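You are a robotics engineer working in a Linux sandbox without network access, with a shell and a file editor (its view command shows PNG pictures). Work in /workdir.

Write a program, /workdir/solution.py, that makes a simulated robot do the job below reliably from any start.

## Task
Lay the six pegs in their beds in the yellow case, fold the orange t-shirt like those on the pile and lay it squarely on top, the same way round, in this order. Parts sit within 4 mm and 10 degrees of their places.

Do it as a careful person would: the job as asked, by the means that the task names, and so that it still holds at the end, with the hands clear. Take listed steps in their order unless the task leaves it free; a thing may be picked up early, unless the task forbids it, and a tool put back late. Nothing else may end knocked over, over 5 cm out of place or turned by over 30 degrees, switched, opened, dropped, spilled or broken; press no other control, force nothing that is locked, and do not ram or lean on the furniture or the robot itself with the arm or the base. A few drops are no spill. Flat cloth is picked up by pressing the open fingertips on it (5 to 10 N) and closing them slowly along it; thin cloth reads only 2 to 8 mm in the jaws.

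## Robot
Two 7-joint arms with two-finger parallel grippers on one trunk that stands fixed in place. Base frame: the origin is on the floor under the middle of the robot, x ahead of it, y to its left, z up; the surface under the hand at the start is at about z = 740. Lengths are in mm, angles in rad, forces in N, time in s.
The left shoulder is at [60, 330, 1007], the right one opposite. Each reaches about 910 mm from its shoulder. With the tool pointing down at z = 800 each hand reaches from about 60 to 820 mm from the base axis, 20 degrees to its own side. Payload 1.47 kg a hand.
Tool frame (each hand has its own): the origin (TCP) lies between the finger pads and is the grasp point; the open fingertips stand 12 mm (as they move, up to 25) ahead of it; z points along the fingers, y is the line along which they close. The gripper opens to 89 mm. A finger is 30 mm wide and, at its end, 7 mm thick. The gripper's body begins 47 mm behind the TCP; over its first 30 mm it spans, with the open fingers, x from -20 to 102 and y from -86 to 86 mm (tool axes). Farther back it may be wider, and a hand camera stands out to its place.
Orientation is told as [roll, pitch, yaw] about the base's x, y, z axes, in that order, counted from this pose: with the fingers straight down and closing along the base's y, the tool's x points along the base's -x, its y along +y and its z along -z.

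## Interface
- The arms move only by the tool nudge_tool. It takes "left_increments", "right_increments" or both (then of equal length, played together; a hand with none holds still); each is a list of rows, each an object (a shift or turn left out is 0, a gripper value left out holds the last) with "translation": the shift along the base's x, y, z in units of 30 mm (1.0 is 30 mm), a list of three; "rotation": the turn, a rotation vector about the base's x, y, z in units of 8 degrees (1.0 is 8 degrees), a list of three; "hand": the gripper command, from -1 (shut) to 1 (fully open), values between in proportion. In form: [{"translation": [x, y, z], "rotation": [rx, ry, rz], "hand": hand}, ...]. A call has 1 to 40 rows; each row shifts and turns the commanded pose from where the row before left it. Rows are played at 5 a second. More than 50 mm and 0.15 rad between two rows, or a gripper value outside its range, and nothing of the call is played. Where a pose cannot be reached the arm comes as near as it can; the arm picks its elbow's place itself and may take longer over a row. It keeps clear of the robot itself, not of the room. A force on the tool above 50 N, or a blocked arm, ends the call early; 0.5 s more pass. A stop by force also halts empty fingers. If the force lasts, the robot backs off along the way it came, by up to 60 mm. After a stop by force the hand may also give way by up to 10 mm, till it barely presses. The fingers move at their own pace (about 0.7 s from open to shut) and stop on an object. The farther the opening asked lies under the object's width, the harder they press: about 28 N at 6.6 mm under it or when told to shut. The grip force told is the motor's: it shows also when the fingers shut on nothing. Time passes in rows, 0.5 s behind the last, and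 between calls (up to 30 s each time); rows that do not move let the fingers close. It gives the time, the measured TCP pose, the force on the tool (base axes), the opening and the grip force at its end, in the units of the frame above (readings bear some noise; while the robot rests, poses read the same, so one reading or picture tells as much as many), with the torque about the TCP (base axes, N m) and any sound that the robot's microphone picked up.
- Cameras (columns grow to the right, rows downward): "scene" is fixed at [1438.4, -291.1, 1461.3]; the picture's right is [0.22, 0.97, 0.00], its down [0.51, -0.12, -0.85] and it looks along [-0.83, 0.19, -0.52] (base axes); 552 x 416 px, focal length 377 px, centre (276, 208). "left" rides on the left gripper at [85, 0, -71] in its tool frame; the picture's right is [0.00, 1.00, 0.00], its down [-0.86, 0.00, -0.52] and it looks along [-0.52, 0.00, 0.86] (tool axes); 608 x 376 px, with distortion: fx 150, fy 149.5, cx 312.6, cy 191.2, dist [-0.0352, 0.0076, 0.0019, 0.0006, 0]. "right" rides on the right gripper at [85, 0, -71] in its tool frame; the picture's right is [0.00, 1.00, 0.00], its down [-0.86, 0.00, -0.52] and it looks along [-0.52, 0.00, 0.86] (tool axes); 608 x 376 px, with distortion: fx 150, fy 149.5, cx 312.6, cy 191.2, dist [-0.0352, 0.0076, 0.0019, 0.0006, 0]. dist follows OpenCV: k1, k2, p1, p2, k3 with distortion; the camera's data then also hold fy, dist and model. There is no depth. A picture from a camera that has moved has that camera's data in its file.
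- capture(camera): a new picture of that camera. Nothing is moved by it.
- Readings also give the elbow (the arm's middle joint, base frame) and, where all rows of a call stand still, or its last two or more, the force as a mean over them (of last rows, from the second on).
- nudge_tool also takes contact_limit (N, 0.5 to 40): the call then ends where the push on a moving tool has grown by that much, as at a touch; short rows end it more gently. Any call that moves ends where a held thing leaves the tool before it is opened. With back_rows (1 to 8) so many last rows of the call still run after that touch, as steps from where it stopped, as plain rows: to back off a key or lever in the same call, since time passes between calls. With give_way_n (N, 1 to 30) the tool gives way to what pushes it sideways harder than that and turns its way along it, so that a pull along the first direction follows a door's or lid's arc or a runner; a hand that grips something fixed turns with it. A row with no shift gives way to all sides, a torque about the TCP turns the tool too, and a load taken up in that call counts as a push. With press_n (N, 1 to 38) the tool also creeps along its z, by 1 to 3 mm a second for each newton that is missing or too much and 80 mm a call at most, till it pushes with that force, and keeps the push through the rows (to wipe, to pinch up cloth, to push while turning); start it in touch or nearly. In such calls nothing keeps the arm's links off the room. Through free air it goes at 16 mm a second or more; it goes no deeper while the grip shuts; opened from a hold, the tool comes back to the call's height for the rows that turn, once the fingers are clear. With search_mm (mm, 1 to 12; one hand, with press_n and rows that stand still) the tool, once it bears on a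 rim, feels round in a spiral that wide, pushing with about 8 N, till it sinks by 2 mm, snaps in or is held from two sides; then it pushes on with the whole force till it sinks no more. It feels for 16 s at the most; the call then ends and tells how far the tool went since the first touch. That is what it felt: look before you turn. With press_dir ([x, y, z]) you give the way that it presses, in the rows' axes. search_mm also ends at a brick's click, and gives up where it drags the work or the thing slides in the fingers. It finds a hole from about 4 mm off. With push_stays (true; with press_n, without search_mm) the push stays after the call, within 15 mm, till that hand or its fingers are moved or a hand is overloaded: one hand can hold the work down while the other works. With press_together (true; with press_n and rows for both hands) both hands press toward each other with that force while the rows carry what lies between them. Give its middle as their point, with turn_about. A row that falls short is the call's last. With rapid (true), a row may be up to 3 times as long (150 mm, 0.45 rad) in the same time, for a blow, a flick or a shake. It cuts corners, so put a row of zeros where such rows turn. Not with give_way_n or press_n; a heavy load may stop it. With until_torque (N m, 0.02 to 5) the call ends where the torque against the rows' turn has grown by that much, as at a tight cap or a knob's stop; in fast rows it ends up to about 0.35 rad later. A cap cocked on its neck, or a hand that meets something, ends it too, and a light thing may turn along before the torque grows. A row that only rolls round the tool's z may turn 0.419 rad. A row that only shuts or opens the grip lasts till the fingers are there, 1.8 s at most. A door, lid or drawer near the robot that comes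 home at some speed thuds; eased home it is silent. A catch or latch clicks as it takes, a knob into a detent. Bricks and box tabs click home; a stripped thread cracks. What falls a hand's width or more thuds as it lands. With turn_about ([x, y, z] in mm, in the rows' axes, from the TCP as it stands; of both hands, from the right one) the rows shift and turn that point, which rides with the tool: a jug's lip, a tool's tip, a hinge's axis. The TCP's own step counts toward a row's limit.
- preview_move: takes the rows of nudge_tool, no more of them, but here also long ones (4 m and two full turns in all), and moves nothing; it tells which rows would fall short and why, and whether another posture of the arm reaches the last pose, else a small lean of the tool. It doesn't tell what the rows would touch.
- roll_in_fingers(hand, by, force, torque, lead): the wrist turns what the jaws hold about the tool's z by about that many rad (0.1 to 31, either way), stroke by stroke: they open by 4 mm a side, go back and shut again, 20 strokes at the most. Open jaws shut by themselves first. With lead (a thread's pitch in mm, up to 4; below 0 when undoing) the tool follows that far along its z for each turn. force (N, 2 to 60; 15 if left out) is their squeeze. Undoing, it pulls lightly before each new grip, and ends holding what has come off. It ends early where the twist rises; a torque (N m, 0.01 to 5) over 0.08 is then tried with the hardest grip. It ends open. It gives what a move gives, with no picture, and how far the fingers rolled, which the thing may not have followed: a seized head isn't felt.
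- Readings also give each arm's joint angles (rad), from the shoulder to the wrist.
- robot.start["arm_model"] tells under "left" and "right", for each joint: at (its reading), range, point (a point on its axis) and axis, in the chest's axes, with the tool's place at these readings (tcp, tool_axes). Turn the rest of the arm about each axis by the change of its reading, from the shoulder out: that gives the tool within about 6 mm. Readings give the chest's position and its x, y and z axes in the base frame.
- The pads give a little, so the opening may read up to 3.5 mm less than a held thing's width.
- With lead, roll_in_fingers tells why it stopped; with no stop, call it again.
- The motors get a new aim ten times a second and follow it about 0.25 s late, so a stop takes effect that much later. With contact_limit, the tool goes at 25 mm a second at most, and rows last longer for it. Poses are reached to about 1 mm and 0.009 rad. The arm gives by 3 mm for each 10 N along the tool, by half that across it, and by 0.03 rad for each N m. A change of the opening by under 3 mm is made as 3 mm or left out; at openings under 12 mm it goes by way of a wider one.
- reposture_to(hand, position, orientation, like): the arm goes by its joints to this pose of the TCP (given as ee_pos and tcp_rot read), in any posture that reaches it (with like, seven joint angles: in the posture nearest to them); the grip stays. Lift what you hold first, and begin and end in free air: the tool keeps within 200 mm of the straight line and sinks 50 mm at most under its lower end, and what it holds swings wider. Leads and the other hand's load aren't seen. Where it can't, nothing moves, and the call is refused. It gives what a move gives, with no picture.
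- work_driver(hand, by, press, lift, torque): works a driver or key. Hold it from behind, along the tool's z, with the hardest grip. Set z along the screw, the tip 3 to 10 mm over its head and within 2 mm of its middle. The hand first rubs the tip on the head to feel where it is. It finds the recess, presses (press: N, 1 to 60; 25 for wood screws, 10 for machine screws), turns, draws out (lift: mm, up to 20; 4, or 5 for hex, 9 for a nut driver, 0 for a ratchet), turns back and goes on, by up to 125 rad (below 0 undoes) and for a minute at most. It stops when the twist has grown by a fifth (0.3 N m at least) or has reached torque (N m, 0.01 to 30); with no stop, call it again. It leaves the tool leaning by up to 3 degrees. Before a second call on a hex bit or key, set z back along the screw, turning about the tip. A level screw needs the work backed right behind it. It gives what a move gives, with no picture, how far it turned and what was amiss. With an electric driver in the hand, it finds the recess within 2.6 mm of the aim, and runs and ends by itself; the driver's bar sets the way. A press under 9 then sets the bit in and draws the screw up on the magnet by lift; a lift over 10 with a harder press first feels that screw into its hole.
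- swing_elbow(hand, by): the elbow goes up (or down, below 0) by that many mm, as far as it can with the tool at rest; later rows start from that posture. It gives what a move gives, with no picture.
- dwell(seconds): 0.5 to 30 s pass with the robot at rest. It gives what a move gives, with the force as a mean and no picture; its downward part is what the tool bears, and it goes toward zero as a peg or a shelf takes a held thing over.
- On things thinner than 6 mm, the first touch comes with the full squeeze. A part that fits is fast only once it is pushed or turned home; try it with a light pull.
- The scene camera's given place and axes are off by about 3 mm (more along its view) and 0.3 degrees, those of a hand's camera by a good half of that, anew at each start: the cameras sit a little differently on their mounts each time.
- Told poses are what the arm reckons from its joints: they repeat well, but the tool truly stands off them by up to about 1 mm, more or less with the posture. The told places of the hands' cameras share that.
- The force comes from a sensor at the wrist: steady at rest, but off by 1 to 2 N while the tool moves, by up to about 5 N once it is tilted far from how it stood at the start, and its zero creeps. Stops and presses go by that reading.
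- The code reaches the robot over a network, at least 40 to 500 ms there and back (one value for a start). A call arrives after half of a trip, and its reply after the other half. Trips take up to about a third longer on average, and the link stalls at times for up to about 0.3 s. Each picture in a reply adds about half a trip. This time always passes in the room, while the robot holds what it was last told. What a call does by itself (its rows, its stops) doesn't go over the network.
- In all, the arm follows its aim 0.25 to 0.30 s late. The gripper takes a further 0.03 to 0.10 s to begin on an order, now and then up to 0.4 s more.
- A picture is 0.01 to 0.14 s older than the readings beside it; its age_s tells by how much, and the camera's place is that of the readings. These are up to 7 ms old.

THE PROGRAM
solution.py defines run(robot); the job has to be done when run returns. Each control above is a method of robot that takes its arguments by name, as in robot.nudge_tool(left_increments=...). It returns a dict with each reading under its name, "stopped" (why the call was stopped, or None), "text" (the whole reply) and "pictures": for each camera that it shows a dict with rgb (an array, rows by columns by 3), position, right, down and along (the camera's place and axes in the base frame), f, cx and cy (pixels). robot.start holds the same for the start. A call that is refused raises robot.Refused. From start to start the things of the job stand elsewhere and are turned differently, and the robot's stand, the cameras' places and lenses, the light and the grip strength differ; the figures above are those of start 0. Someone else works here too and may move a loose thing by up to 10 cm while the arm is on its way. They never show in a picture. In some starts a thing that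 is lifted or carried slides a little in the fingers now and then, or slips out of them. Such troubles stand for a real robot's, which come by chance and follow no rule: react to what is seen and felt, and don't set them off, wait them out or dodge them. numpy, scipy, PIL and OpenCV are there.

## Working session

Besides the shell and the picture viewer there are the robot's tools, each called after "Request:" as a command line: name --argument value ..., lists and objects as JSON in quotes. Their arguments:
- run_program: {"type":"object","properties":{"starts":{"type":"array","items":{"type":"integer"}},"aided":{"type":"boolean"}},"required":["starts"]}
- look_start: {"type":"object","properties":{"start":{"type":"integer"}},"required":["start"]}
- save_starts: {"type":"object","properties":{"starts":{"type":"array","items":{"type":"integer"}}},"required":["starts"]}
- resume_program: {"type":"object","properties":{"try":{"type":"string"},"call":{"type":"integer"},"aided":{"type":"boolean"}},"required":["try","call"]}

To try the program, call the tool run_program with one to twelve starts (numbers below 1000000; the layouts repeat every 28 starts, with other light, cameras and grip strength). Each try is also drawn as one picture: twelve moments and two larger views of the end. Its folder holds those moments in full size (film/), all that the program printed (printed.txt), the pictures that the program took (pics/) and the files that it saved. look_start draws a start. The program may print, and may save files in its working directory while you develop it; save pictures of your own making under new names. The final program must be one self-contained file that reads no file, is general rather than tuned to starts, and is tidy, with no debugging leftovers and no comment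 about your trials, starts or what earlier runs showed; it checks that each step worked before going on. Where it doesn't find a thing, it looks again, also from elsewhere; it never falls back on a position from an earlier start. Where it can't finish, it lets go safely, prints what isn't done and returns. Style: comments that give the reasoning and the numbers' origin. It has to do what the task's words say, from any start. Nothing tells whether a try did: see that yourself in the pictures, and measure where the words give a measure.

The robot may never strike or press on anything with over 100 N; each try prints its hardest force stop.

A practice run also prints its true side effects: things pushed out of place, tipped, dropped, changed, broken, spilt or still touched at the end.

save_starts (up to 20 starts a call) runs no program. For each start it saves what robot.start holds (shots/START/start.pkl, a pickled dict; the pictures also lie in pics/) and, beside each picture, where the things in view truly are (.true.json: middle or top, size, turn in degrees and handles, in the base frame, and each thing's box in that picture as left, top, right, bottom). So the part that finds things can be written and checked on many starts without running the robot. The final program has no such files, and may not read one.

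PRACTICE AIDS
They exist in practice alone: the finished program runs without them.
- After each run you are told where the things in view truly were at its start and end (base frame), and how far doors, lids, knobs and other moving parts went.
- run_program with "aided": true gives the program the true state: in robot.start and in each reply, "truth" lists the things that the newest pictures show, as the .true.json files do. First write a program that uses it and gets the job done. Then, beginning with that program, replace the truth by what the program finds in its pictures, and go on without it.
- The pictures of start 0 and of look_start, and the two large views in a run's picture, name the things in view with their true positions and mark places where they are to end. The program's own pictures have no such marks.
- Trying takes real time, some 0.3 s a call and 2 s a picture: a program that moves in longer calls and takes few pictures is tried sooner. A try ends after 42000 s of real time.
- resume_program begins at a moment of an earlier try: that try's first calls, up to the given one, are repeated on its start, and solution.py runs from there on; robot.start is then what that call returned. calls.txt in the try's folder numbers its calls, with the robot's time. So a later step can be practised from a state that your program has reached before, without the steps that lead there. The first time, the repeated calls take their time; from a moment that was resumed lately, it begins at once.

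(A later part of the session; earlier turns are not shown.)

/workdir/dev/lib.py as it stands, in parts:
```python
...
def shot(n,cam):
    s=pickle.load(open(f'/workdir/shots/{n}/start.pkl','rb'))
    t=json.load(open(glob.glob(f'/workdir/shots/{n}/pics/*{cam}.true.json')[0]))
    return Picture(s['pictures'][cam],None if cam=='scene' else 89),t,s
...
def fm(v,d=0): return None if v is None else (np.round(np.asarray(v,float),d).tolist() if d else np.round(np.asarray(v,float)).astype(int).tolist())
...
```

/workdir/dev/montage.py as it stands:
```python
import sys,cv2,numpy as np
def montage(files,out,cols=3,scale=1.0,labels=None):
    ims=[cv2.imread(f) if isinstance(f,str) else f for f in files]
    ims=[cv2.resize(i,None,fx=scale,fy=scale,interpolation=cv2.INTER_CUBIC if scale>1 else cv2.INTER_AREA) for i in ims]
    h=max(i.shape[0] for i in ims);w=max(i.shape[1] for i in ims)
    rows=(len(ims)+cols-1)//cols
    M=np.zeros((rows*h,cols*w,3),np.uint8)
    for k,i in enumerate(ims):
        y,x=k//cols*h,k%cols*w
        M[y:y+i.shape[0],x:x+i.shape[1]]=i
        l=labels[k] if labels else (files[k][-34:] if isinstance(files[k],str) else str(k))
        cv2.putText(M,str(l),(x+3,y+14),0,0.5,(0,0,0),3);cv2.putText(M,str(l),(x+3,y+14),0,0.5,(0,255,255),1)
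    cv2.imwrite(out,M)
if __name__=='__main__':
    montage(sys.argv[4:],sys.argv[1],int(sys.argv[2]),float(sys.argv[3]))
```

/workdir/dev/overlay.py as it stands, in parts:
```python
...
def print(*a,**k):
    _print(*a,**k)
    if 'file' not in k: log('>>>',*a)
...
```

Request:
run_program --starts '[0,1,4,8,17,24]' --aided true

```text
start 0: the program ran to its end; ended at 213 s after 77 calls; force stops 0; side effects: none; picture: runs/022_start0/film.png
truly, at the start (base frame, mm): yellow peg case middle [520.0, 137.0, 747.0], turned -125.0 degrees; blue storm peg middle [683.0, 114.0, 752.0], turned 89.0 degrees; blue storm peg middle [694.0, 208.0, 752.0], turned 76.0 degrees; blue storm peg middle [727.0, 109.0, 752.0], turned -93.0 degrees; blue storm peg middle [738.0, 203.0, 752.0], turned -103.0 degrees; blue storm peg middle [771.0, 104.0, 752.0], turned 87.0 degrees; blue storm peg middle [782.0, 198.0, 752.0], turned 78.0 degrees; orange t-shirt middle [427.0, -547.0, 778.0], its own corners (two of the hem, then the upper outer ends) [[522.0, -512.0, 747.0], [430.0, -512.0, 745.0], [356.0, -477.0, 748.0], [464.0, -641.0, 745.0]], the middle of its top edge [334.0, -591.0, 755.0], 23% lying open; laundry soap bar middle [530.0, 640.0, 875.0], turned -160.0 degrees; kitchen scale middle [760.0, 720.0, 869.0], turned 0.0 degrees
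truly, at the end (base frame, mm): yellow peg case middle [520.0, 137.0, 747.0], turned -125.0 degrees; blue storm peg middle [683.0, 114.0, 752.0], turned 89.0 degrees; blue storm peg middle [694.0, 208.0, 752.0], turned 76.0 degrees; blue storm peg middle [727.0, 109.0, 752.0], turned -93.0 degrees; blue storm peg middle [738.0, 203.0, 752.0], turned -103.0 degrees; blue storm peg middle [771.0, 104.0, 752.0], turned 87.0 degrees; blue storm peg middle [782.0, 198.0, 752.0], turned 78.0 degrees; orange t-shirt middle [423.0, -586.0, 778.0], its own corners (two of the hem, then the upper outer ends) [[520.0, -554.0, 747.0], [428.0, -551.0, 745.0], [355.0, -514.0, 748.0], [458.0, -681.0, 745.0]], the middle of its top edge [329.0, -627.0, 755.0], 23% lying open; small white clothes basket middle [422.0, -597.0, 785.0], turned 90.0 degrees; folded blue t-shirt middle [827.0, -268.0, 776.0], turned 16.0 degrees; folded green t-shirt middle [821.0, -267.0, 756.0], turned 14.0 degrees; t-shirt pile board middle [783.0, -313.0, 743.0], turned 28.0 degrees; peg tray middle [732.0, 156.0, 746.0], turned 83.0 degrees; folded blue shorts middle [689.0, 35.0, 599.0], turned 91.0 degrees
truly, parts that move: blue mailer right inner wall turns from 90 (shut) to 0 (open) degrees: 0 at the start, 0 to 0 on the way, 0 at the end; blue mailer right outer wall turns from 90 (shut) to 0 (open) degrees: 0 at the start, 0 to 0 on the way, 0 at the end

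start 1: the program ran to its end; ended at 292 s after 109 calls; force stops 0; side effects: none; picture: runs/022_start1/film.png
truly, at the start (base frame, mm): yellow peg case middle [515.0, 281.0, 747.0], turned -174.0 degrees; blue storm peg middle [682.0, 315.0, 752.0], turned 86.0 degrees; blue storm peg middle [699.0, 408.0, 752.0], turned 73.0 degrees; blue storm peg middle [725.0, 307.0, 752.0], turned -96.0 degrees; blue storm peg middle [742.0, 400.0, 752.0], turned -106.0 degrees; blue storm peg middle [768.0, 299.0, 752.0], turned 84.0 degrees; blue storm peg middle [785.0, 392.0, 752.0], turned 75.0 degrees; orange t-shirt middle [431.0, -350.0, 778.0], its own corners (two of the hem, then the upper outer ends) [[528.0, -318.0, 747.0], [436.0, -314.0, 745.0], [363.0, -277.0, 748.0], [466.0, -445.0, 745.0]], the middle of its top edge [337.0, -390.0, 755.0], 23% lying open; laundry soap bar middle [530.0, 840.0, 875.0], turned -160.0 degrees
truly, at the end (base frame, mm): yellow peg case middle [515.0, 281.0, 747.0], turned -174.0 degrees; blue storm peg middle [682.0, 315.0, 752.0], turned 86.0 degrees; blue storm peg middle [699.0, 408.0, 752.0], turned 73.0 degrees; blue storm peg middle [725.0, 307.0, 752.0], turned -96.0 degrees; blue storm peg middle [742.0, 400.0, 752.0], turned -106.0 degrees; blue storm peg middle [768.0, 299.0, 752.0], turned 84.0 degrees; blue storm peg middle [785.0, 392.0, 752.0], turned 75.0 degrees; orange t-shirt middle [432.0, -359.0, 777.0], its own corners (two of the hem, then the upper outer ends) [[529.0, -326.0, 747.0], [437.0, -323.0, 745.0], [363.0, -287.0, 748.0], [467.0, -454.0, 745.0]], the middle of its top edge [338.0, -399.0, 755.0], 23% lying open; folded blue t-shirt middle [712.0, -352.0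, 776.0], turned 94.0 degrees; folded green t-shirt middle [708.0, -349.0, 756.0], turned 92.0 degrees; t-shirt pile board middle [706.0, -345.0, 743.0], turned 92.0 degrees; small white clothes basket middle [430.0, -369.0, 785.0], turned 90.0 degrees; peg tray middle [733.0, 354.0, 746.0], turned 80.0 degrees
truly, parts that move: blue mailer front wall turns from 90 (shut) to 0 (open) degrees: 0 at the start, 0 to 0 on the way, 0 at the end; blue mailer right front ear turns from 90 (shut) to 0 (open) degrees: -0 at the start, -0 to -0 on the way, -0 at the end; blue mailer left front ear turns from 90 (shut) to 0 (open) degrees: -0 at the start, -0 to -0 on the way, -0 at the end

start 4: the program ran to its end; ended at 278 s after 108 calls; force stops 0; side effects: none; picture: runs/022_start4/film.png
truly, at the start (base frame, mm): yellow peg case middle [468.0, 246.0, 747.0], turned -112.0 degrees; blue storm peg middle [631.0, 227.0, 752.0], turned 96.0 degrees; blue storm peg middle [630.0, 322.0, 752.0], turned 83.0 degrees; blue storm peg middle [675.0, 228.0, 752.0], turned -86.0 degrees; blue storm peg middle [674.0, 322.0, 752.0], turned -96.0 degrees; blue storm peg middle [719.0, 228.0, 752.0], turned 94.0 degrees; blue storm peg middle [718.0, 322.0, 752.0], turned 85.0 degrees; orange t-shirt middle [373.0, -443.0, 778.0], its own corners (two of the hem, then the upper outer ends) [[472.0, -419.0, 747.0], [380.0, -408.0, 745.0], [310.0, -366.0, 748.0], [400.0, -541.0, 745.0]], the middle of its top edge [276.0, -476.0, 755.0], 23% lying open; small white clothes basket middle [371.0, -453.0, 785.0], turned 86.0 degrees
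truly, at the end (base frame, mm): yellow peg case middle [468.0, 246.0, 747.0], turned -112.0 degrees; blue storm peg middle [631.0, 227.0, 752.0], turned 96.0 degrees; blue storm peg middle [630.0, 322.0, 752.0], turned 83.0 degrees; blue storm peg middle [675.0, 228.0, 752.0], turned -86.0 degrees; blue storm peg middle [674.0, 322.0, 752.0], turned -96.0 degrees; blue storm peg middle [719.0, 228.0, 752.0], turned 94.0 degrees; blue storm peg middle [718.0, 322.0, 752.0], turned 85.0 degrees; orange t-shirt middle [378.0, -452.0, 778.0], its own corners (two of the hem, then the upper outer ends) [[475.0, -420.0, 747.0], [383.0, -416.0, 745.0], [310.0, -379.0, 748.0], [412.0, -547.0, 745.0]], the middle of its top edge [283.0, -492.0, 755.0], 23% lying open; small white clothes basket middle [376.0, -463.0, 785.0], turned 90.0 degrees; folded blue t-shirt middle [652.0, -189.0, 776.0], turned 90.0 degrees; folded green t-shirt middle [647.0, -185.0, 756.0], turned 89.0 degrees; t-shirt pile board middle [647.0, -186.0, 743.0], turned 90.0 degrees; peg tray middle [675.0, 275.0, 746.0], turned 90.0 degrees
truly, parts that move: blue mailer front wall turns from 90 (shut) to 0 (open) degrees: 0 at the start, 0 to 0 on the way, 0 at the end; blue mailer right front ear turns from 90 (shut) to 0 (open) degrees: -0 at the start, -0 to -0 on the way, -0 at the end; blue mailer left front ear turns from 90 (shut) to 0 (open) degrees: -0 at the start, -0 to -0 on the way, -0 at the end

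start 8: the program ran to its end; ended at 229 s after 77 calls; force stops 0; side effects: line tee basket was pushed out of place; picture: runs/022_start8/film.png
truly, at the start (base frame, mm): yellow peg case middle [588.0, 186.0, 747.0], turned 94.0 degrees; blue storm peg middle [720.0, 229.0, 752.0], turned 89.0 degrees; blue storm peg middle [732.0, 323.0, 752.0], turned 76.0 degrees; blue storm peg middle [764.0, 223.0, 752.0], turned -93.0 degrees; blue storm peg middle [776.0, 317.0, 752.0], turned -103.0 degrees; blue storm peg middle [808.0, 218.0, 752.0], turned 87.0 degrees; blue storm peg middle [820.0, 311.0, 752.0], turned 78.0 degrees; orange t-shirt middle [471.0, -420.0, 778.0], its own corners (two of the hem, then the upper outer ends) [[568.0, -391.0, 747.0], [476.0, -385.0, 745.0], [404.0, -346.0, 748.0], [502.0, -516.0, 745.0]], the middle of its top edge [375.0, -458.0, 755.0], 23% lying open; laundry soap bar middle [580.0, 740.0, 875.0], turned -160.0 degrees; small white clothes basket middle [469.0, -431.0, 785.0], turned 88.0 degrees
truly, at the end (base frame, mm): yellow peg case middle [588.0, 186.0, 747.0], turned 94.0 degrees; blue storm peg middle [720.0, 229.0, 752.0], turned 89.0 degrees; blue storm peg middle [732.0, 323.0, 752.0], turned 76.0 degrees; blue storm peg middle [764.0, 223.0, 752.0], turned -93.0 degrees; blue storm peg middle [776.0, 317.0, 752.0], turned -103.0 degrees; blue storm peg middle [808.0, 218.0, 752.0], turned 87.0 degrees; blue storm peg middle [820.0, 311.0, 752.0], turned 78.0 degrees; orange t-shirt middle [473.0, -490.0, 777.0], its own corners (two of the hem, then the upper outer ends) [[570.0, -458.0, 747.0], [478.0, -455.0, 745.0], [405.0, -418.0, 748.0], [508.0, -585.0, 745.0]],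 the middle of its top edge [379.0, -531.0, 755.0], 23% lying open; small white clothes basket middle [472.0, -501.0, 785.0], turned 90.0 degrees; folded blue t-shirt middle [870.0, -186.0, 776.0], turned 14.0 degrees; t-shirt pile board middle [824.0, -229.0, 743.0], turned 28.0 degrees; folded green t-shirt middle [863.0, -185.0, 756.0], turned 13.0 degrees; peg tray middle [770.0, 270.0, 746.0], turned 83.0 degrees

start 17: the program ran to its end; ended at 234 s after 84 calls; force stops 0; side effects: none; picture: runs/022_start17/film.png
truly, at the start (base frame, mm): yellow peg case middle [531.0, 293.0, 747.0], turned -19.0 degrees; blue storm peg middle [722.0, 209.0, 752.0], turned 97.0 degrees; blue storm peg middle [721.0, 303.0, 752.0], turned 84.0 degrees; blue storm peg middle [766.0, 209.0, 752.0], turned -85.0 degrees; blue storm peg middle [765.0, 303.0, 752.0], turned -95.0 degrees; blue storm peg middle [810.0, 209.0, 752.0], turned 95.0 degrees; blue storm peg middle [809.0, 304.0, 752.0], turned 86.0 degrees; orange t-shirt middle [481.0, -450.0, 778.0], its own corners (two of the hem, then the upper outer ends) [[578.0, -418.0, 747.0], [486.0, -414.0, 745.0], [413.0, -377.0, 748.0], [516.0, -545.0, 745.0]], the middle of its top edge [387.0, -490.0, 755.0], 23% lying open; peg tray middle [765.0, 256.0, 746.0], turned 91.0 degrees; small white clothes basket middle [480.0, -460.0, 785.0], turned 90.0 degrees
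truly, at the end (base frame, mm): yellow peg case middle [531.0, 293.0, 747.0], turned -19.0 degrees; blue storm peg middle [734.0, 194.0, 752.0], turned 99.0 degrees; blue storm peg middle [729.0, 288.0, 752.0], turned 86.0 degrees; blue storm peg middle [778.0, 197.0, 752.0], turned -83.0 degrees; blue storm peg middle [773.0, 291.0, 752.0], turned -93.0 degrees; blue storm peg middle [822.0, 199.0, 752.0], turned 97.0 degrees; blue storm peg middle [817.0, 294.0, 752.0], turned 88.0 degrees; orange t-shirt middle [482.0, -453.0, 778.0], its own corners (two of the hem, then the upper outer ends) [[579.0, -422.0, 747.0], [487.0, -418.0, 745.0], [414.0, -380.0, 748.0], [515.0, -549.0, 745.0]], the middle of its top edge [387.0, -493.0, 755.0], 23% lying open; folded blue t-shirt middle [799.0, -76.0, 776.0], turned 72.0 degrees; folded green t-shirt middle [788.0, -82.0, 756.0], turned 69.0 degrees; t-shirt pile board middle [778.0, -88.0, 743.0], turned 71.0 degrees; small white clothes basket middle [480.0, -465.0, 785.0], turned 89.0 degrees; peg tray middle [775.0, 245.0, 746.0], turned 93.0 degrees

start 24: the program ran to its end; ended at 301 s after 109 calls; force stops 0; side effects: none; picture: runs/022_start24/film.png
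truly, at the start (base frame, mm): yellow peg case middle [509.0, 132.0, 747.0], turned 78.0 degrees; blue storm peg middle [675.0, 120.0, 752.0], turned 98.0 degrees; blue storm peg middle [672.0, 214.0, 752.0], turned 85.0 degrees; blue storm peg middle [719.0, 121.0, 752.0], turned -84.0 degrees; blue storm peg middle [716.0, 215.0, 752.0], turned -94.0 degrees; blue storm peg middle [763.0, 123.0, 752.0], turned 96.0 degrees; blue storm peg middle [760.0, 217.0, 752.0], turned 87.0 degrees; orange t-shirt middle [432.0, -549.0, 778.0], its own corners (two of the hem, then the upper outer ends) [[528.0, -518.0, 747.0], [436.0, -514.0, 745.0], [363.0, -477.0, 748.0], [466.0, -645.0, 745.0]], the middle of its top edge [337.0, -590.0, 755.0], 23% lying open; laundry soap bar middle [530.0, 640.0, 875.0], turned -160.0 degrees; kitchen scale middle [760.0, 720.0, 869.0], turned 0.0 degrees; kitchen scale tare button middle [815.0, 634.0, 879.0], slid to -0.0 (shut 0.0, open 2.0)
truly, at the end (base frame, mm): yellow peg case middle [509.0, 132.0, 747.0], turned 78.0 degrees; blue storm peg middle [675.0, 120.0, 752.0], turned 98.0 degrees; blue storm peg middle [672.0, 214.0, 752.0], turned 85.0 degrees; blue storm peg middle [719.0, 121.0, 752.0], turned -84.0 degrees; blue storm peg middle [716.0, 215.0, 752.0], turned -94.0 degrees; blue storm peg middle [763.0, 123.0, 752.0], turned 96.0 degrees; blue storm peg middle [760.0, 217.0, 752.0], turned 87.0 degrees; orange t-shirt middle [430.0, -561.0, 777.0], its own corners (two of the hem, then the upper outer ends) [[527.0, -529.0, 747.0], [435.0, -525.0, 745.0], [362.0, -489.0, 748.0], [464.0, -656.0, 745.0]], the middle of its top edge [336.0, -601.0, 755.0], 23% lying open; folded blue t-shirt middle [691.0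, -565.0, 770.0], turned 87.0 degrees; folded green t-shirt middle [688.0, -564.0, 750.0], turned 86.0 degrees; small white clothes basket middle [429.0, -571.0, 785.0], turned 90.0 degrees; peg tray middle [717.0, 168.0, 746.0], turned 92.0 degrees
truly, parts that move: kitchen scale tare button slides from 0 (shut) to 2 (open) mm: -0 at the start, -0 to -0 on the way, -0 at the end; blue mailer front wall turns from 90 (shut) to 0 (open) degrees: 0 at the start, 0 to 0 on the way, 0 at the end; blue mailer right front ear turns from 90 (shut) to 0 (open) degrees: -0 at the start, -0 to -0 on the way, -0 at the end
```

```bash
cd /workdir; for s in 0 1 4 8 17 24; do echo == $s; grep -B1 -E "SHORT|Setback|Error" runs/022_start$s/log.txt | grep -v "^--" | grep -v "raise\|File" | cut -c1-260 | head -24; done
```

```text
== 0
#23 carry t=57.2 r=8 R=[465, -573, 1313] w0.0 g23 [0, 0, 0]  !!right hand out of reach, approached as far as the arm can: row 8 (row 8: the arm is stretched; short by 13.0 mm and 0.105 rad)
    SHORT right [497, -211, 1330] [-27, -361, -41]
#27 take_lowest t=65.7 r=6 L=[475, -428, 921] w70.1 g0 [4, 2, 1]  !!left hand out of reach, approached as far as the arm can: row 9 (row 9: the arm is stretched; short by 5.0 mm and 0.07 rad)
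    SHORT left [472, -592, 872] [-1, 140, 54]
#32 stand_back t=80.6 r=3 L=[738, -8, 883] w28.0 g0 [0, 0, 0] R=[743, -439, 914] w28.0 g0 [0, 0, 0]  !!left hand out of reach, approached as far as the arm can: row 2 (row 2: the arm is stretched; short by 32.0 mm and 0.0 rad)
    SHORT left [467, 89, 1040] [275, -100, -182]
    SHORT right [467, -511, 1040] [276, 72, -151]
#39 stand_back t=101.6 r=3 L=[678, -40, 872] w28.0 g0 [0, 0, 0] R=[683, -381, 883] w28.0 g0 [0, 0, 0]  !!left hand out of reach, approached as far as the arm can: row 1 (row 1: the arm is stretched; short by 10.0 mm and 0.0 rad)
    SHORT left [467, 89, 1040] [212, -130, -193]
    SHORT right [467, -511, 1040] [216, 130, -182]
<run_path>.Setback: the pile's board is not in view
== 1
== 4
#50 carry t=136.8 r=4 L=[554, 6, 817] w0.0 g22 [0, 0, 0] R=[302, -14, 802] w0.0 g22 [0, 0, 0]  !!left hand out of reach, approached as far as the arm can: row 4 (row 4: joint 1 at its end (1 is at the shoulder); short by 8.0 mm and 0.017 rad)
    SHORT right [304, -46, 757] [-2, 37, 21]
    SHORT left [557, -54, 757] [-4, 68, 36]
#51 let_go t=139.0 r=4 L=[554, 6, 824] w26.0 g0 [0, 0, 0] R=[303, -32, 832] w26.0 g0 [0, 0, 0]  !!left hand out of reach, approached as far as the arm can: row 4 (row 4: joint 1 at its end (1 is at the shoulder); short by 30.0 mm and 0.0 rad)
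    SHORT right [303, -27, 848] [0, 1, -40]
    SHORT left [554, -4, 863] [-1, 18, -63]
#94 shove t=249.8 r=12 L=[621, -71, 759] w88.8 g0 [0, 0, 0] row 12 (left hand): the arm was blocked (forearm on something outside)
    SHORT left [622, -109, 745] [-1, 20, -4]
#100 shove t=263.0 r=6 R=[628, -94, 786] w90.0 g2 [-4, -2, 26] 
    SHORT right [624, -98, 744] [3, 0, 18]
== 8
#23 carry t=60.3 r=7 R=[511, -457, 1317] w0.0 g22 [-1, -1, 0]  !!right hand out of reach, approached as far as the arm can: row 9 (row 9: the arm is stretched; short by 7.0 mm and 0.052 rad)
    SHORT right [537, -113, 1330] [-21, -340, -37]
#27 take_lowest t=68.9 r=5 L=[517, -429, 890] w70.0 g0 [0, 0, 0]  !!left hand out of reach, approached as far as the arm can: row 5 (row 5: the arm is stretched; short by 20.0 mm and 0.0 rad)
    SHORT left [517, -473, 877] [0, 20, 6]
#31 let_go t=83.0 r=8 L=[778, 87, 850] w28.0 g0 [0, 0, 0] R=[781, -342, 841] w28.0 g0 [0, 0, 0]  !!right hand out of reach, approached as far as the arm can: row 5 (row 5: joint 3, 5 at its end (1 is at the shoulder); short by 11.0 mm and 0.0 rad)
    SHORT right [783, -342, 826] [-2, 0, -10]
#32 stand_back t=84.2 r=3 L=[778, 87, 850] w28.0 g0 [0, 0, 0] R=[780, -342, 866] w28.0 g0 [0, 0, 0]  !!left hand out of reach, approached as far as the arm can: row 1 (row 1: the arm is stretched; short by 32.0 mm and 0.0 rad) !!right hand out of reach, approa
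    SHORT left [507, 187, 1040] [275, -101, -215]
    SHORT right [507, -413, 1040] [273, 72, -199]
#39 stand_back t=108.4 r=3 L=[723, 58, 873] w28.0 g0 [0, 0, 0] R=[724, -284, 882] w28.0 g0 [0, 0, 0]  !!left hand out of reach, approached as far as the arm can: row 1 (row 1: the arm is stretched; short by 10.0 mm and 0.0 rad)
    SHORT left [507, 187, 1040] [217, -129, -192]
    SHORT right [507, -413, 1040] [217, 129, -183]
#54 side_fold t=161.9 r=7 L=[405, -7, 998] w36.0 g0 [0, 0, 0] R=[658, -256, 994] w36.0 g0 [0, 0, 0]  !!left hand out of reach, approached as far as the arm can: row 8 (row 8: the arm would meet the other arm; short by 5.0 mm and 0.0 rad)
    SHORT left [404, -246, 910] [1, 239, 63]
    SHORT right [658, -266, 910] [0, 12, 59]
#55 pinch t=164.4 r=4 L=[405, -7, 998] w36.0 g0 [0, 0, 0] R=[657, -257, 987] w36.0 g0 [0, 0, 0]  !!left hand out of reach, approached as far as the arm can: row 1 (row 1: the arm would meet the other arm; short by 22.0 mm and 0.0 rad)
    SHORT left [404, -246, 746] [1, 239, 227]
    SHORT right [658, -266, 751] [0, 11, 211]
#58 let_go t=174.8 r=5 L=[399, -164, 789] w25.9 g0 [0, 0, 0] R=[648, -105, 808] w25.9 g0 [0, 0, -1]  !!left hand out of reach, approached as far as the arm can: row 4 (row 4: the arm would meet the other arm; short by 26.0 mm and 0.0 rad)
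    SHORT left [400, -159, 829] [0, -16, -62]
    SHORT right [649, -119, 827] [0, 0, -40]
<run_path>.Setback: the pile's board is not in view
== 17
#19 carry t=45.3 r=9 R=[523, -407, 1317] w0.0 g19 [0, -1, 0]  !!right hand out of reach, approached as far as the arm can: row 10 (row 10: the arm is stretched; short by 14.0 mm and 0.105 rad)
    SHORT right [547, -66, 1330] [-19, -337, -37]
#27 let_go t=66.2 r=5 L=[790, 132, 811] w28.0 g0 [0, 0, 0] R=[790, -293, 808] w28.0 g0 [0, 0, 0]  !!right hand out of reach, approached as far as the arm can: row 4 (row 4: the arm is stretched; short by 4.0 mm and 0.0 rad)
    SHORT left [794, 132, 827] [-1, -1, -40]
    SHORT right [794, -293, 826] [-3, 0, -43]
#28 stand_back t=67.9 r=4 L=[790, 133, 824] w28.0 g0 [0, 0, 0] R=[788, -294, 844] w28.0 g0 [1, 0, 0]  !!left hand out of reach, approached as far as the arm can: row 1 (row 1: the arm is stretched; short by 22.0 mm and 0.0 rad)
    SHORT left [517, 234, 1040] [276, -102, -240]
    SHORT right [517, -366, 1040] [272, 71, -221]
#35 stand_back t=91.4 r=3 L=[733, 105, 900] w28.0 g0 [0, 0, 0] R=[734, -236, 915] w28.0 g0 [0, 0, 0]  !!left hand out of reach, approached as far as the arm can: row 2 (row 2: the arm is stretched; short by 17.0 mm and 0.0 rad)
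    SHORT left [517, 234, 1040] [216, -129, -164]
    SHORT right [517, -366, 1040] [216, 129, -150]
#80 carry t=222.4 r=15 L=[851, -26, 822] w0.0 g17 [-1, 3, 17] R=[822, -162, 823] w0.0 g18 [0, 0, 0] 
    SHORT left [869, -40, 801] [2, -2, 17]
#81 let_go t=225.1 r=14 L=[870, -31, 872] w34.0 g0 [1, 2, 0] R=[842, -169, 894] w34.0 g0 [0, 0, 0] 
    SHORT left [892, -49, 888] [-2, 2, -21]
<run_path>.Setback: the pile's board is not in view
== 24
#23 carry t=60.2 r=10 R=[461, -577, 1314] w0.0 g18 [0, 0, 0]  !!right hand out of reach, approached as far as the arm can: row 8 (row 8: the arm is stretched; short by 8.0 mm and 0.052 rad)
    SHORT right [477, -216, 1330] [-11, -360, -40]
#27 take_lowest t=80.3 r=6 L=[471, -430, 921] w70.0 g0 [0, 2, -1]  !!left hand out of reach, approached as far as the arm can: row 9 (row 9: the arm is stretched; short by 5.0 mm and 0.07 rad)
    SHORT left [466, -595, 875] [0, 141, 52]
#32 stand_back t=95.0 r=2 L=[718, -14, 873] w28.1 g0 [0, 0, 0] R=[724, -444, 883] w28.1 g0 [0, 0, 0]  !!left hand out of reach, approached as far as the arm can: row 1 (row 1: the arm is stretched; short by 10.0 mm and 0.0 rad)
    SHORT left [447, 84, 1040] [274, -99, -192]
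    SHORT right [447, -516, 1040] [276, 71, -182]
#39 stand_back t=115.7 r=3 L=[662, -44, 904] w28.1 g0 [0, 0, 0] R=[664, -386, 914] w28.1 g0 [1, 0, 0]  !!left hand out of reach, approached as far as the arm can: row 2 (row 2: the arm is stretched; short by 11.0 mm and 0.0 rad)
    SHORT left [447, 84, 1040] [215, -128, -161]
    SHORT right [447, -516, 1040] [216, 130, -151]
#54 side_fold t=160.7 r=5 L=[344, -76, 1005] w36.0 g0 [0, 0, 0] R=[598, -358, 996] w36.0 g0 [0, 0, 0]  !!left hand out of reach, approached as far as the arm can: row 7 (row 7: the arm would meet the other arm; short by 35.0 mm and 0.035 rad)
    SHORT left [345, -349, 910] [-1, 273, 70]
    SHORT right [599, -371, 910] [0, 13, 61]
#55 pinch t=161.7 r=2 L=[345, -82, 1003] w36.0 g0 [0, 0, 0] R=[598, -360, 984] w36.0 g0 [0, 0, 0]  !!left hand out of reach, approached as far as the arm can: row 1 (row 1: the arm would meet the other arm; short by 30.0 mm and 0.017 rad)
    SHORT left [345, -349, 749] [0, 267, 229]
    SHORT right [599, -371, 750] [-1, 12, 208]
#57 carry t=165.5 r=5 L=[345, -82, 992] w0.0 g20 [0, 0, 0] R=[598, -360, 960] w0.0 g20 [1, 0, 0]  !!left hand out of reach, approached as far as the arm can: row 1 (row 1: the arm would meet the other arm; short by 24.0 mm and 0.017 rad)
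    SHORT left [341, -278, 757] [4, 195, 210]
    SHORT right [590, -226, 757] [8, -133, 178]
#80 pinch t=226.8 r=11 L=[324, -152, 834] w44.0 g0 [0, -1, 1] R=[332, -282, 867] w43.6 g0 [1, -1, 1]  !!right hand out of reach, approached as far as the arm can: row 17 (row 17: the arm would meet the robot's body; short by 34.0 mm and 0.0 rad)
    SHORT left [331, -157, 756] [-1, -1, 54]
    SHORT right [338, -277, 756] [0, 0, 87]
#82 carry t=230.8 r=7 L=[329, -151, 783] w0.0 g20 [0, 0, 0] R=[335, -283, 809] w0.0 g21 [0, -1, 0]  !!right hand out of reach, approached as far as the arm can: row 3 (row 3: the arm would meet the robot's body; short by 25.0 mm and 0.0 rad)
    SHORT left [495, -147, 994] [-160, -10, -235]
```

```bash
cd /workdir; for s in 24 4; do echo == $s; grep -E "shove|locate_board|locate_pile" runs/022_start$s/log.txt | cut -c1-170 | tail -28; done
```

```text
== 24
#16 shove t=42.8 r=5 R=[426, -374, 815] w88.8 g0 [0, 0, 0] 
#17 shove t=44.9 r=18 R=[427, -419, 817] w88.8 g0 [0, 0, 0] 
#18 shove t=46.3 r=9 R=[427, -419, 915] w88.8 g0 [0, 0, 0] 
    locate_pile [689.3, -590.8, 1.9]
    locate_board [679.7, -590.4, -0.0]
#69 shove t=198.4 r=12 R=[654, -726, 806] w88.8 g0 [0, 0, 0] 
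#70 shove t=199.9 r=4 R=[654, -725, 769] w88.8 g0 [0, -1, 0] 
#71 shove t=201.6 r=4 R=[655, -724, 756] w88.8 g0 [0, -1, 0] row 4 (right hand): TOUCH
#72 shove t=208.6 r=25 R=[654, -289, 759] w88.8 g0 [1, -1, 0] 
#73 shove t=210.1 r=4 R=[653, -289, 915] w88.8 g0 [1, -1, 0] 
    locate_pile [692.0, -159.4, 1.6]
    locate_board [687.1, -158.7, -0.2]
    locate_board [687.1, -158.8, -0.2]
#91 shove t=256.9 r=12 L=[664, -13, 811] w88.8 g0 [-1, 0, 0] 
#92 shove t=258.4 r=6 L=[662, -12, 773] w88.8 g0 [-1, 0, 0] 
#93 shove t=260.1 r=4 L=[662, -12, 759] w88.8 g0 [0, 0, 0] row 4 (left hand): TOUCH
#94 shove t=262.8 r=8 L=[661, -92, 763] w88.8 g0 [0, 0, 0] 
#95 shove t=264.5 r=4 L=[662, -92, 908] w88.8 g0 [-1, 0, 0] 
    locate_board [683.2, -236.6, -0.2]
#99 shove t=277.5 r=12 R=[659, -96, 804] w88.4 g0 [1, -1, 0] 
#100 shove t=279.0 r=4 R=[658, -98, 769] w88.4 g0 [1, -1, 0] 
#101 shove t=280.6 r=6 R=[658, -98, 758] w88.8 g0 [1, -1, 1] row 4 (right hand): TOUCH
#102 shove t=286.1 r=26 R=[658, -455, 761] w88.4 g0 [1, -1, 0] 
#103 shove t=287.7 r=4 R=[658, -454, 915] w88.4 g0 [1, -1, 0] 
#104 shove t=290.0 r=5 R=[427, -491, 864] w88.4 g0 [1, -1, 0] 
#105 shove t=292.8 r=6 R=[428, -491, 815] w88.4 g0 [1, -1, 1] 
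#106 shove t=295.8 r=30 R=[427, -446, 816] w88.4 g0 [1, -1, 1] 
#107 shove t=297.1 r=6 R=[426, -445, 915] w88.4 g0 [1, -1, 0] 
== 4
#15 shove t=33.2 r=6 R=[370, -265, 864] w88.8 g0 [0, 0, 0] 
#16 shove t=35.8 r=4 R=[371, -265, 816] w88.8 g0 [0, 0, 0] 
#17 shove t=37.8 r=16 R=[370, -306, 817] w88.8 g0 [0, 0, 0] 
#18 shove t=39.0 r=10 R=[370, -306, 916] w88.8 g0 [0, 0, 0] 
    locate_pile [658.0, -479.0, -2.8]
    locate_board [649.4, -478.3, -2.8]
#69 shove t=189.4 r=7 R=[624, -614, 806] w88.8 g0 [0, 0, 0] 
#70 shove t=191.5 r=4 R=[625, -611, 766] w88.8 g0 [0, 0, 0] 
#71 shove t=193.1 r=3 R=[625, -611, 755] w88.8 g0 [0, 0, 0] row 4 (right hand): TOUCH
#72 shove t=198.9 r=20 R=[623, -193, 759] w88.8 g0 [0, 0, 0] 
#73 shove t=200.3 r=3 R=[624, -193, 915] w88.8 g0 [0, 0, 0] 
    locate_pile [652.9, -64.5, 0.8]
    locate_board [647.7, -64.0, -0.7]
    locate_board [647.1, -64.1, -0.8]
#91 shove t=244.2 r=11 L=[622, 83, 809] w88.8 g0 [0, 1, 0] 
#92 shove t=245.6 r=3 L=[622, 81, 773] w88.8 g0 [0, 0, 0] 
#93 shove t=247.0 r=4 L=[624, 82, 759] w88.8 g0 [0, 0, 1] 
#94 shove t=249.8 r=12 L=[621, -71, 759] w88.8 g0 [0, 0, 0] row 12 (left hand): the arm was blocked (forearm on something outside)
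#95 shove t=251.2 r=3 L=[622, -69, 907] w88.8 g0 [0, 0, 0] 
    locate_board [649.4, -233.1, 0.1]
#99 shove t=261.6 r=10 R=[625, -93, 805] w88.8 g0 [0, 0, 0] 
#100 shove t=263.0 r=6 R=[628, -94, 786] w90.0 g2 [-4, -2, 26] 
#101 shove t=264.0 r=5 R=[628, -94, 788] w89.6 g2 [-4, -1, 7] row 2 (right hand): TOUCH
#102 shove t=265.4 r=7 R=[628, -95, 912] w88.8 g0 [0, 0, 0] 
#103 shove t=268.4 r=8 R=[371, -378, 865] w88.8 g0 [0, 0, 0] 
#104 shove t=271.2 r=6 R=[372, -377, 815] w88.8 g0 [0, 0, -1] 
#105 shove t=273.2 r=16 R=[370, -337, 817] w88.8 g0 [0, 0, 0] 
#106 shove t=274.4 r=12 R=[370, -338, 915] w88.8 g0 [0, 0, 0] 
```

View /workdir/runs/022_start24/film.png

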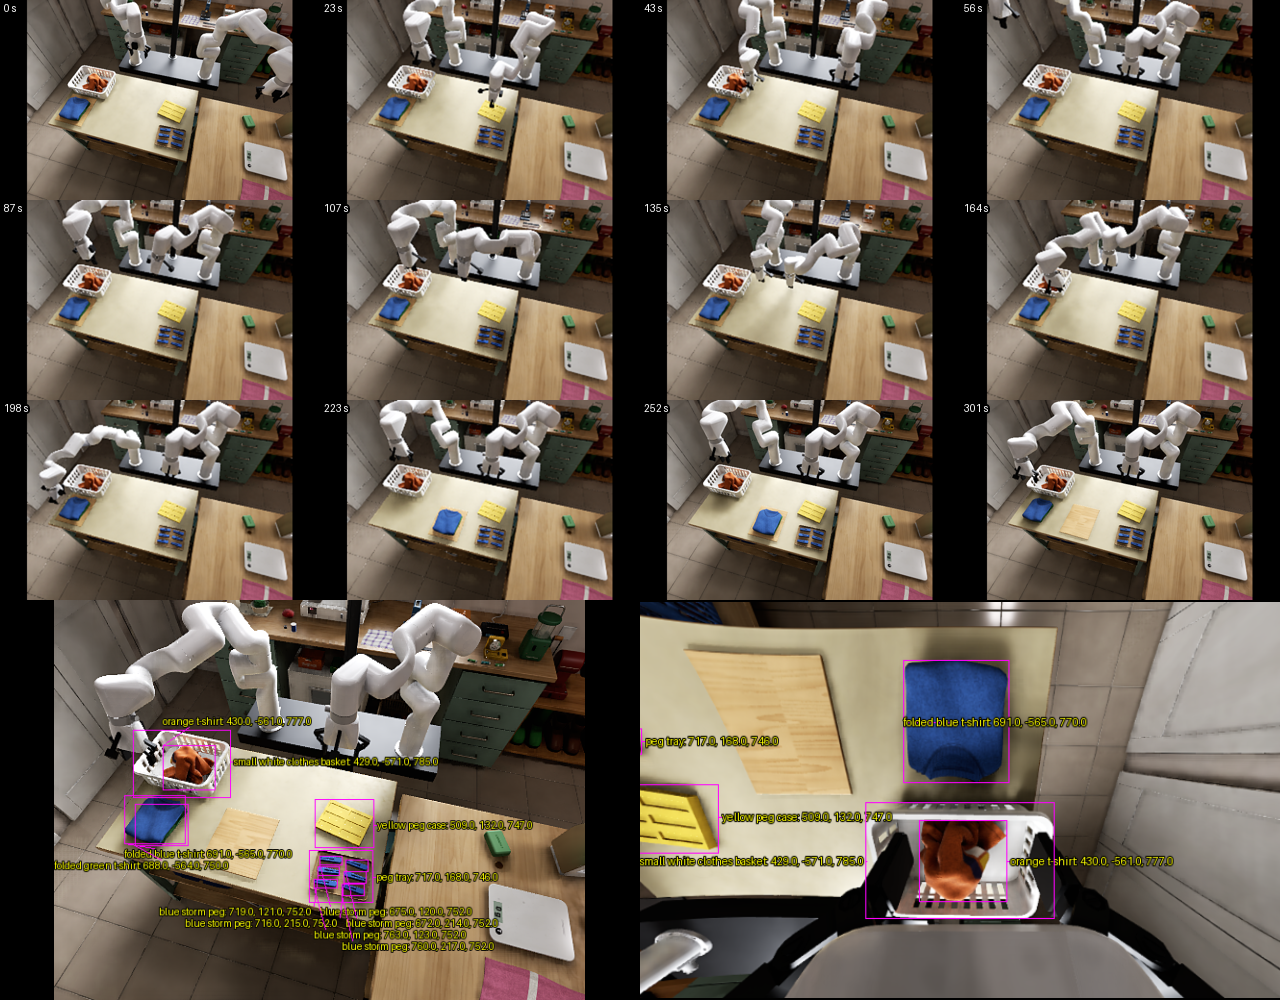

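```bash
cd /workdir; python3 - <<'E'
exec(open('/workdir/dev/lib.py').read())
p,t,s=shot(0,'scene')
m=s['arm_model']
print(m.keys(), m['left'].keys())
for h in ('left','right'):
    for k,v in m[h].items():
        if isinstance(v,list) and isinstance(v[0],dict):
            for j in v: print(h,j)
        else: print(h,k,v)
for n in range(28):
    try: p,t,s=shot(n,'scene')
    except Exception as e: continue
    print(n,fm(s['left_joint angles'],1),fm(s['left_elbow']),fm(s['right_joint angles'],1),fm(s['right_elbow']))
E
python3 dev/montage.py tmp/m1.png 2 1.0 runs/022_start24/film/07*.png runs/022_start8/film/08*.png runs/022_start0/film/08*.png runs/022_start4/film/06*.png; ls runs/022_start0/film runs/022_start8/film runs/022_start4/film
```

```text
dict_keys(['left', 'right']) dict_keys(['at', 'range', 'point', 'axis', 'slides', 'tcp', 'tool_axes'])
left at [-0.45937, 0.1316, -0.26704, 1.62577, 0.03491, 1.38911, 2.41047]
left range [[-3.05433, 3.05433], [-2.02458, 2.05949], [-3.05433, 3.05433], [-0.05236, 3.15905], [-3.05433, 3.05433], [-1.65806, 3.10669], [-3.05433, 3.05433]]
left point [[60.0, 330.0, 0.0], [60.0, 330.0, 0.0], [94.5, 347.1, 290.5], [133.3, 381.7, 283.8], [396.5, 613.8, 298.0], [396.5, 613.8, 298.0], [453.1, 664.5, 201.0]]
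left axis [[0.0, 0.0, -1.0], [-0.4433, 0.8964, 0.0], [-0.1177, -0.0582, -0.9913], [-0.662, 0.7487, 0.0346], [-0.7326, -0.6562, 0.181], [-0.6672, 0.7449, 0.0004], [0.0005, 0.0, 1.0]]
left slides [False, False, False, False, False, False, False]
left tcp [453.0, 664.5, 51.2]
left tool_axes [[-1.0, 0.0008, 0.0005], [0.0008, 1.0, 0.0], [-0.0005, 0.0, -1.0]]
right at [1.3727, -0.6072, -0.76166, 2.0361, -0.40387, 1.56975, -2.43247]
right range [[-3.05433, 3.05433], [-2.02458, 2.05949], [-3.05433, 3.05433], [-0.05236, 3.15905], [-3.05433, 3.05433], [-1.65806, 3.10669], [-3.05433, 3.05433]]
right point [[60.0, -330.0, 0.0], [60.0, -330.0, 0.0], [27.1, -493.9, 240.6], [68.7, -470.5, 262.3], [348.7, -270.9, 333.8], [348.7, -270.9, 333.8], [406.5, -221.3, 236.9]]
right axis [[0.0, 0.0, 1.0], [-0.9804, 0.1969, 0.0], [-0.1123, -0.5594, 0.8212], [-0.598, 0.6981, 0.3938], [0.7596, 0.6503, 0.0006], [-0.6503, 0.7596, 0.0008], [0.0008, 0.0017, -1.0]]
right slides [False, False, False, False, False, False, False]
right tcp [406.7, -221.1, 87.1]
right tool_axes [[-1.0, 0.001, -0.0008], [0.001, 1.0, 0.0017], [0.0008, 0.0017, -1.0]]
0 [-0.5, 0.1, -0.3, 1.6, 0.0, 1.4, 2.4] [133, 382, 1291] [1.4, -0.6, -0.8, 2.0, -0.4, 1.6, -2.4] [69, -470, 1269]
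1 [-0.5, -0.3, -0.4, 2.1, -0.1, 1.3, 2.3] [16, 330, 1301] [0.5, 0.1, 0.2, 1.6, -0.0, 1.5, -2.5] [117, -292, 1297]
2 [-0.6, -0.3, -0.3, 2.0, -0.1, 1.4, 2.3] [27, 325, 1303] [0.5, -0.1, -0.0, 2.0, -0.0, 1.3, -2.6] [80, -319, 1304]
3 [-0.9, -0.3, 0.1, 2.1, 0.0, 1.3, 2.3] [49, 303, 1303] [1.4, -0.5, -0.8, 2.0, -0.4, 1.5, -2.4] [81, -445, 1281]
4 [1.5, -0.7, -0.8, 2.0, -0.5, 1.7, -2.4] [81, 502, 1249] [0.4, -0.1, -0.0, 1.9, 0.0, 1.3, -2.7] [87, -318, 1303]
5 [1.1, -0.6, -0.9, 2.1, -0.4, 1.4, -2.7] [38, 471, 1268] [0.9, -0.2, -0.4, 2.0, -0.1, 1.3, -2.6] [75, -343, 1304]
6 [-0.2, -0.3, -0.6, 2.0, -0.2, 1.5, 2.4] [5, 345, 1299] [0.7, -0.2, -0.0, 1.9, -0.0, 1.5, -2.5] [53, -338, 1304]
7 [-1.0, -0.3, 0.1, 1.9, 0.0, 1.5, 2.3] [52, 307, 1304] [1.0, -0.4, -0.4, 2.1, -0.2, 1.5, -2.4] [35, -409, 1293]
8 [-1.0, -0.3, 0.1, 2.1, 0.0, 1.3, 2.3] [50, 303, 1303] [1.5, -0.5, -0.9, 2.1, -0.4, 1.4, -2.4] [89, -435, 1284]
9 [-0.5, -0.3, -0.3, 2.2, -0.1, 1.3, 2.4] [25, 329, 1303] [0.5, -0.1, -0.0, 2.0, -0.0, 1.3, -2.6] [83, -317, 1303]
10 [1.1, -0.7, -0.7, 2.2, -0.5, 1.5, -2.7] [10, 493, 1251] [0.6, -0.2, 0.1, 1.9, 0.0, 1.4, -2.4] [63, -323, 1305]
11 [-0.6, -0.3, -0.3, 1.9, -0.1, 1.5, 2.3] [30, 326, 1303] [0.6, -0.2, 0.0, 2.0, 0.0, 1.4, -2.5] [52, -334, 1305]
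12 [-0.5, 0.1, -0.2, 1.6, 0.0, 1.4, 2.4] [134, 381, 1291] [1.4, -0.6, -0.8, 2.2, -0.4, 1.5, -2.4] [65, -479, 1265]
13 [-1.0, -0.5, 0.8, 2.1, 0.3, 1.4, 2.8] [40, 229, 1286] [0.5, -0.1, -0.0, 2.0, -0.0, 1.2, -2.6] [81, -318, 1304]
14 [0.9, -0.5, -0.7, 2.1, -0.3, 1.4, -2.8] [21, 438, 1282] [0.6, -0.2, 0.1, 1.9, 0.0, 1.4, -2.5] [56, -328, 1305]
15 [-0.5, 0.1, -0.3, 1.6, 0.0, 1.4, 2.4] [133, 382, 1291] [1.4, -0.7, -0.7, 2.0, -0.4, 1.6, -2.4] [63, -481, 1264]
16 [-0.6, -0.3, -0.3, 2.1, -0.1, 1.4, 2.3] [25, 324, 1302] [1.0, -0.4, -0.3, 2.1, -0.1, 1.4, -2.4] [42, -383, 1299]
17 [1.0, -0.5, -0.7, 2.3, -0.3, 1.3, -2.7] [28, 436, 1283] [1.0, -0.2, -0.5, 2.0, -0.1, 1.4, -2.6] [75, -350, 1304]
18 [1.0, -0.3, -0.5, 2.0, -0.2, 1.4, -2.6] [55, 388, 1299] [1.0, -0.3, -0.3, 1.9, -0.1, 1.5, -2.4] [50, -374, 1301]
19 [1.5, -0.8, -0.8, 2.0, -0.5, 1.7, -2.4] [79, 507, 1245] [0.8, -0.3, -0.1, 2.0, -0.0, 1.4, -2.5] [48, -352, 1304]
20 [0.6, -0.3, -0.4, 2.1, -0.1, 1.3, -2.9] [46, 364, 1302] [1.0, -0.2, -0.5, 2.0, -0.1, 1.3, -2.6] [77, -348, 1304]
21 [-0.7, 0.1, -0.1, 1.8, 0.0, 1.3, 2.4] [130, 388, 1291] [1.4, -0.5, -0.8, 2.1, -0.4, 1.4, -2.4] [83, -447, 1280]
22 [1.5, -0.8, -0.8, 2.0, -0.5, 1.7, -2.4] [79, 508, 1245] [0.8, -0.3, -0.1, 1.9, -0.0, 1.5, -2.5] [50, -352, 1304]
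23 [-0.3, 0.1, -0.5, 1.6, 0.1, 1.4, 2.4] [137, 378, 1291] [1.5, -0.4, -0.9, 2.0, -0.3, 1.4, -2.4] [95, -415, 1290]
24 [-0.3, 0.1, -0.5, 1.7, 0.1, 1.4, 2.4] [137, 377, 1291] [1.1, -0.5, -0.4, 2.0, -0.2, 1.6, -2.4] [38, -416, 1291]
25 [-0.6, -0.3, -0.3, 1.9, -0.1, 1.5, 2.3] [30, 327, 1303] [0.8, -0.1, -0.3, 2.0, -0.0, 1.3, -2.6] [75, -334, 1304]
26 [1.0, -0.8, -0.5, 2.2, -0.4, 1.7, -2.6] [-20, 493, 1243] [0.5, -0.0, 0.1, 1.9, 0.0, 1.3, -2.6] [101, -303, 1301]
27 [-0.0, -0.4, -0.8, 2.0, -0.3, 1.5, 2.4] [-23, 366, 1290] [0.5, -0.0, 0.1, 1.9, 0.0, 1.3, -2.6] [92, -309, 1302]
runs/022_start0/film:
00_0s.png
01_17s.png
02_34s.png
03_48s.png
04_63s.png
05_85s.png
06_98s.png
07_123s.png
08_143s.png
09_164s.png
10_198s.png
11_213s.png

runs/022_start4/film:
00_0s.png
01_18s.png
02_36s.png
03_54s.png
04_76s.png
05_98s.png
06_120s.png
07_149s.png
08_178s.png
09_211s.png
10_239s.png
11_278s.png

runs/022_start8/film:
00_0s.png
01_17s.png
02_36s.png
03_52s.png
04_67s.png
05_89s.png
06_104s.png
07_132s.png
08_150s.png
09_173s.png
10_210s.png
11_229s.png
```

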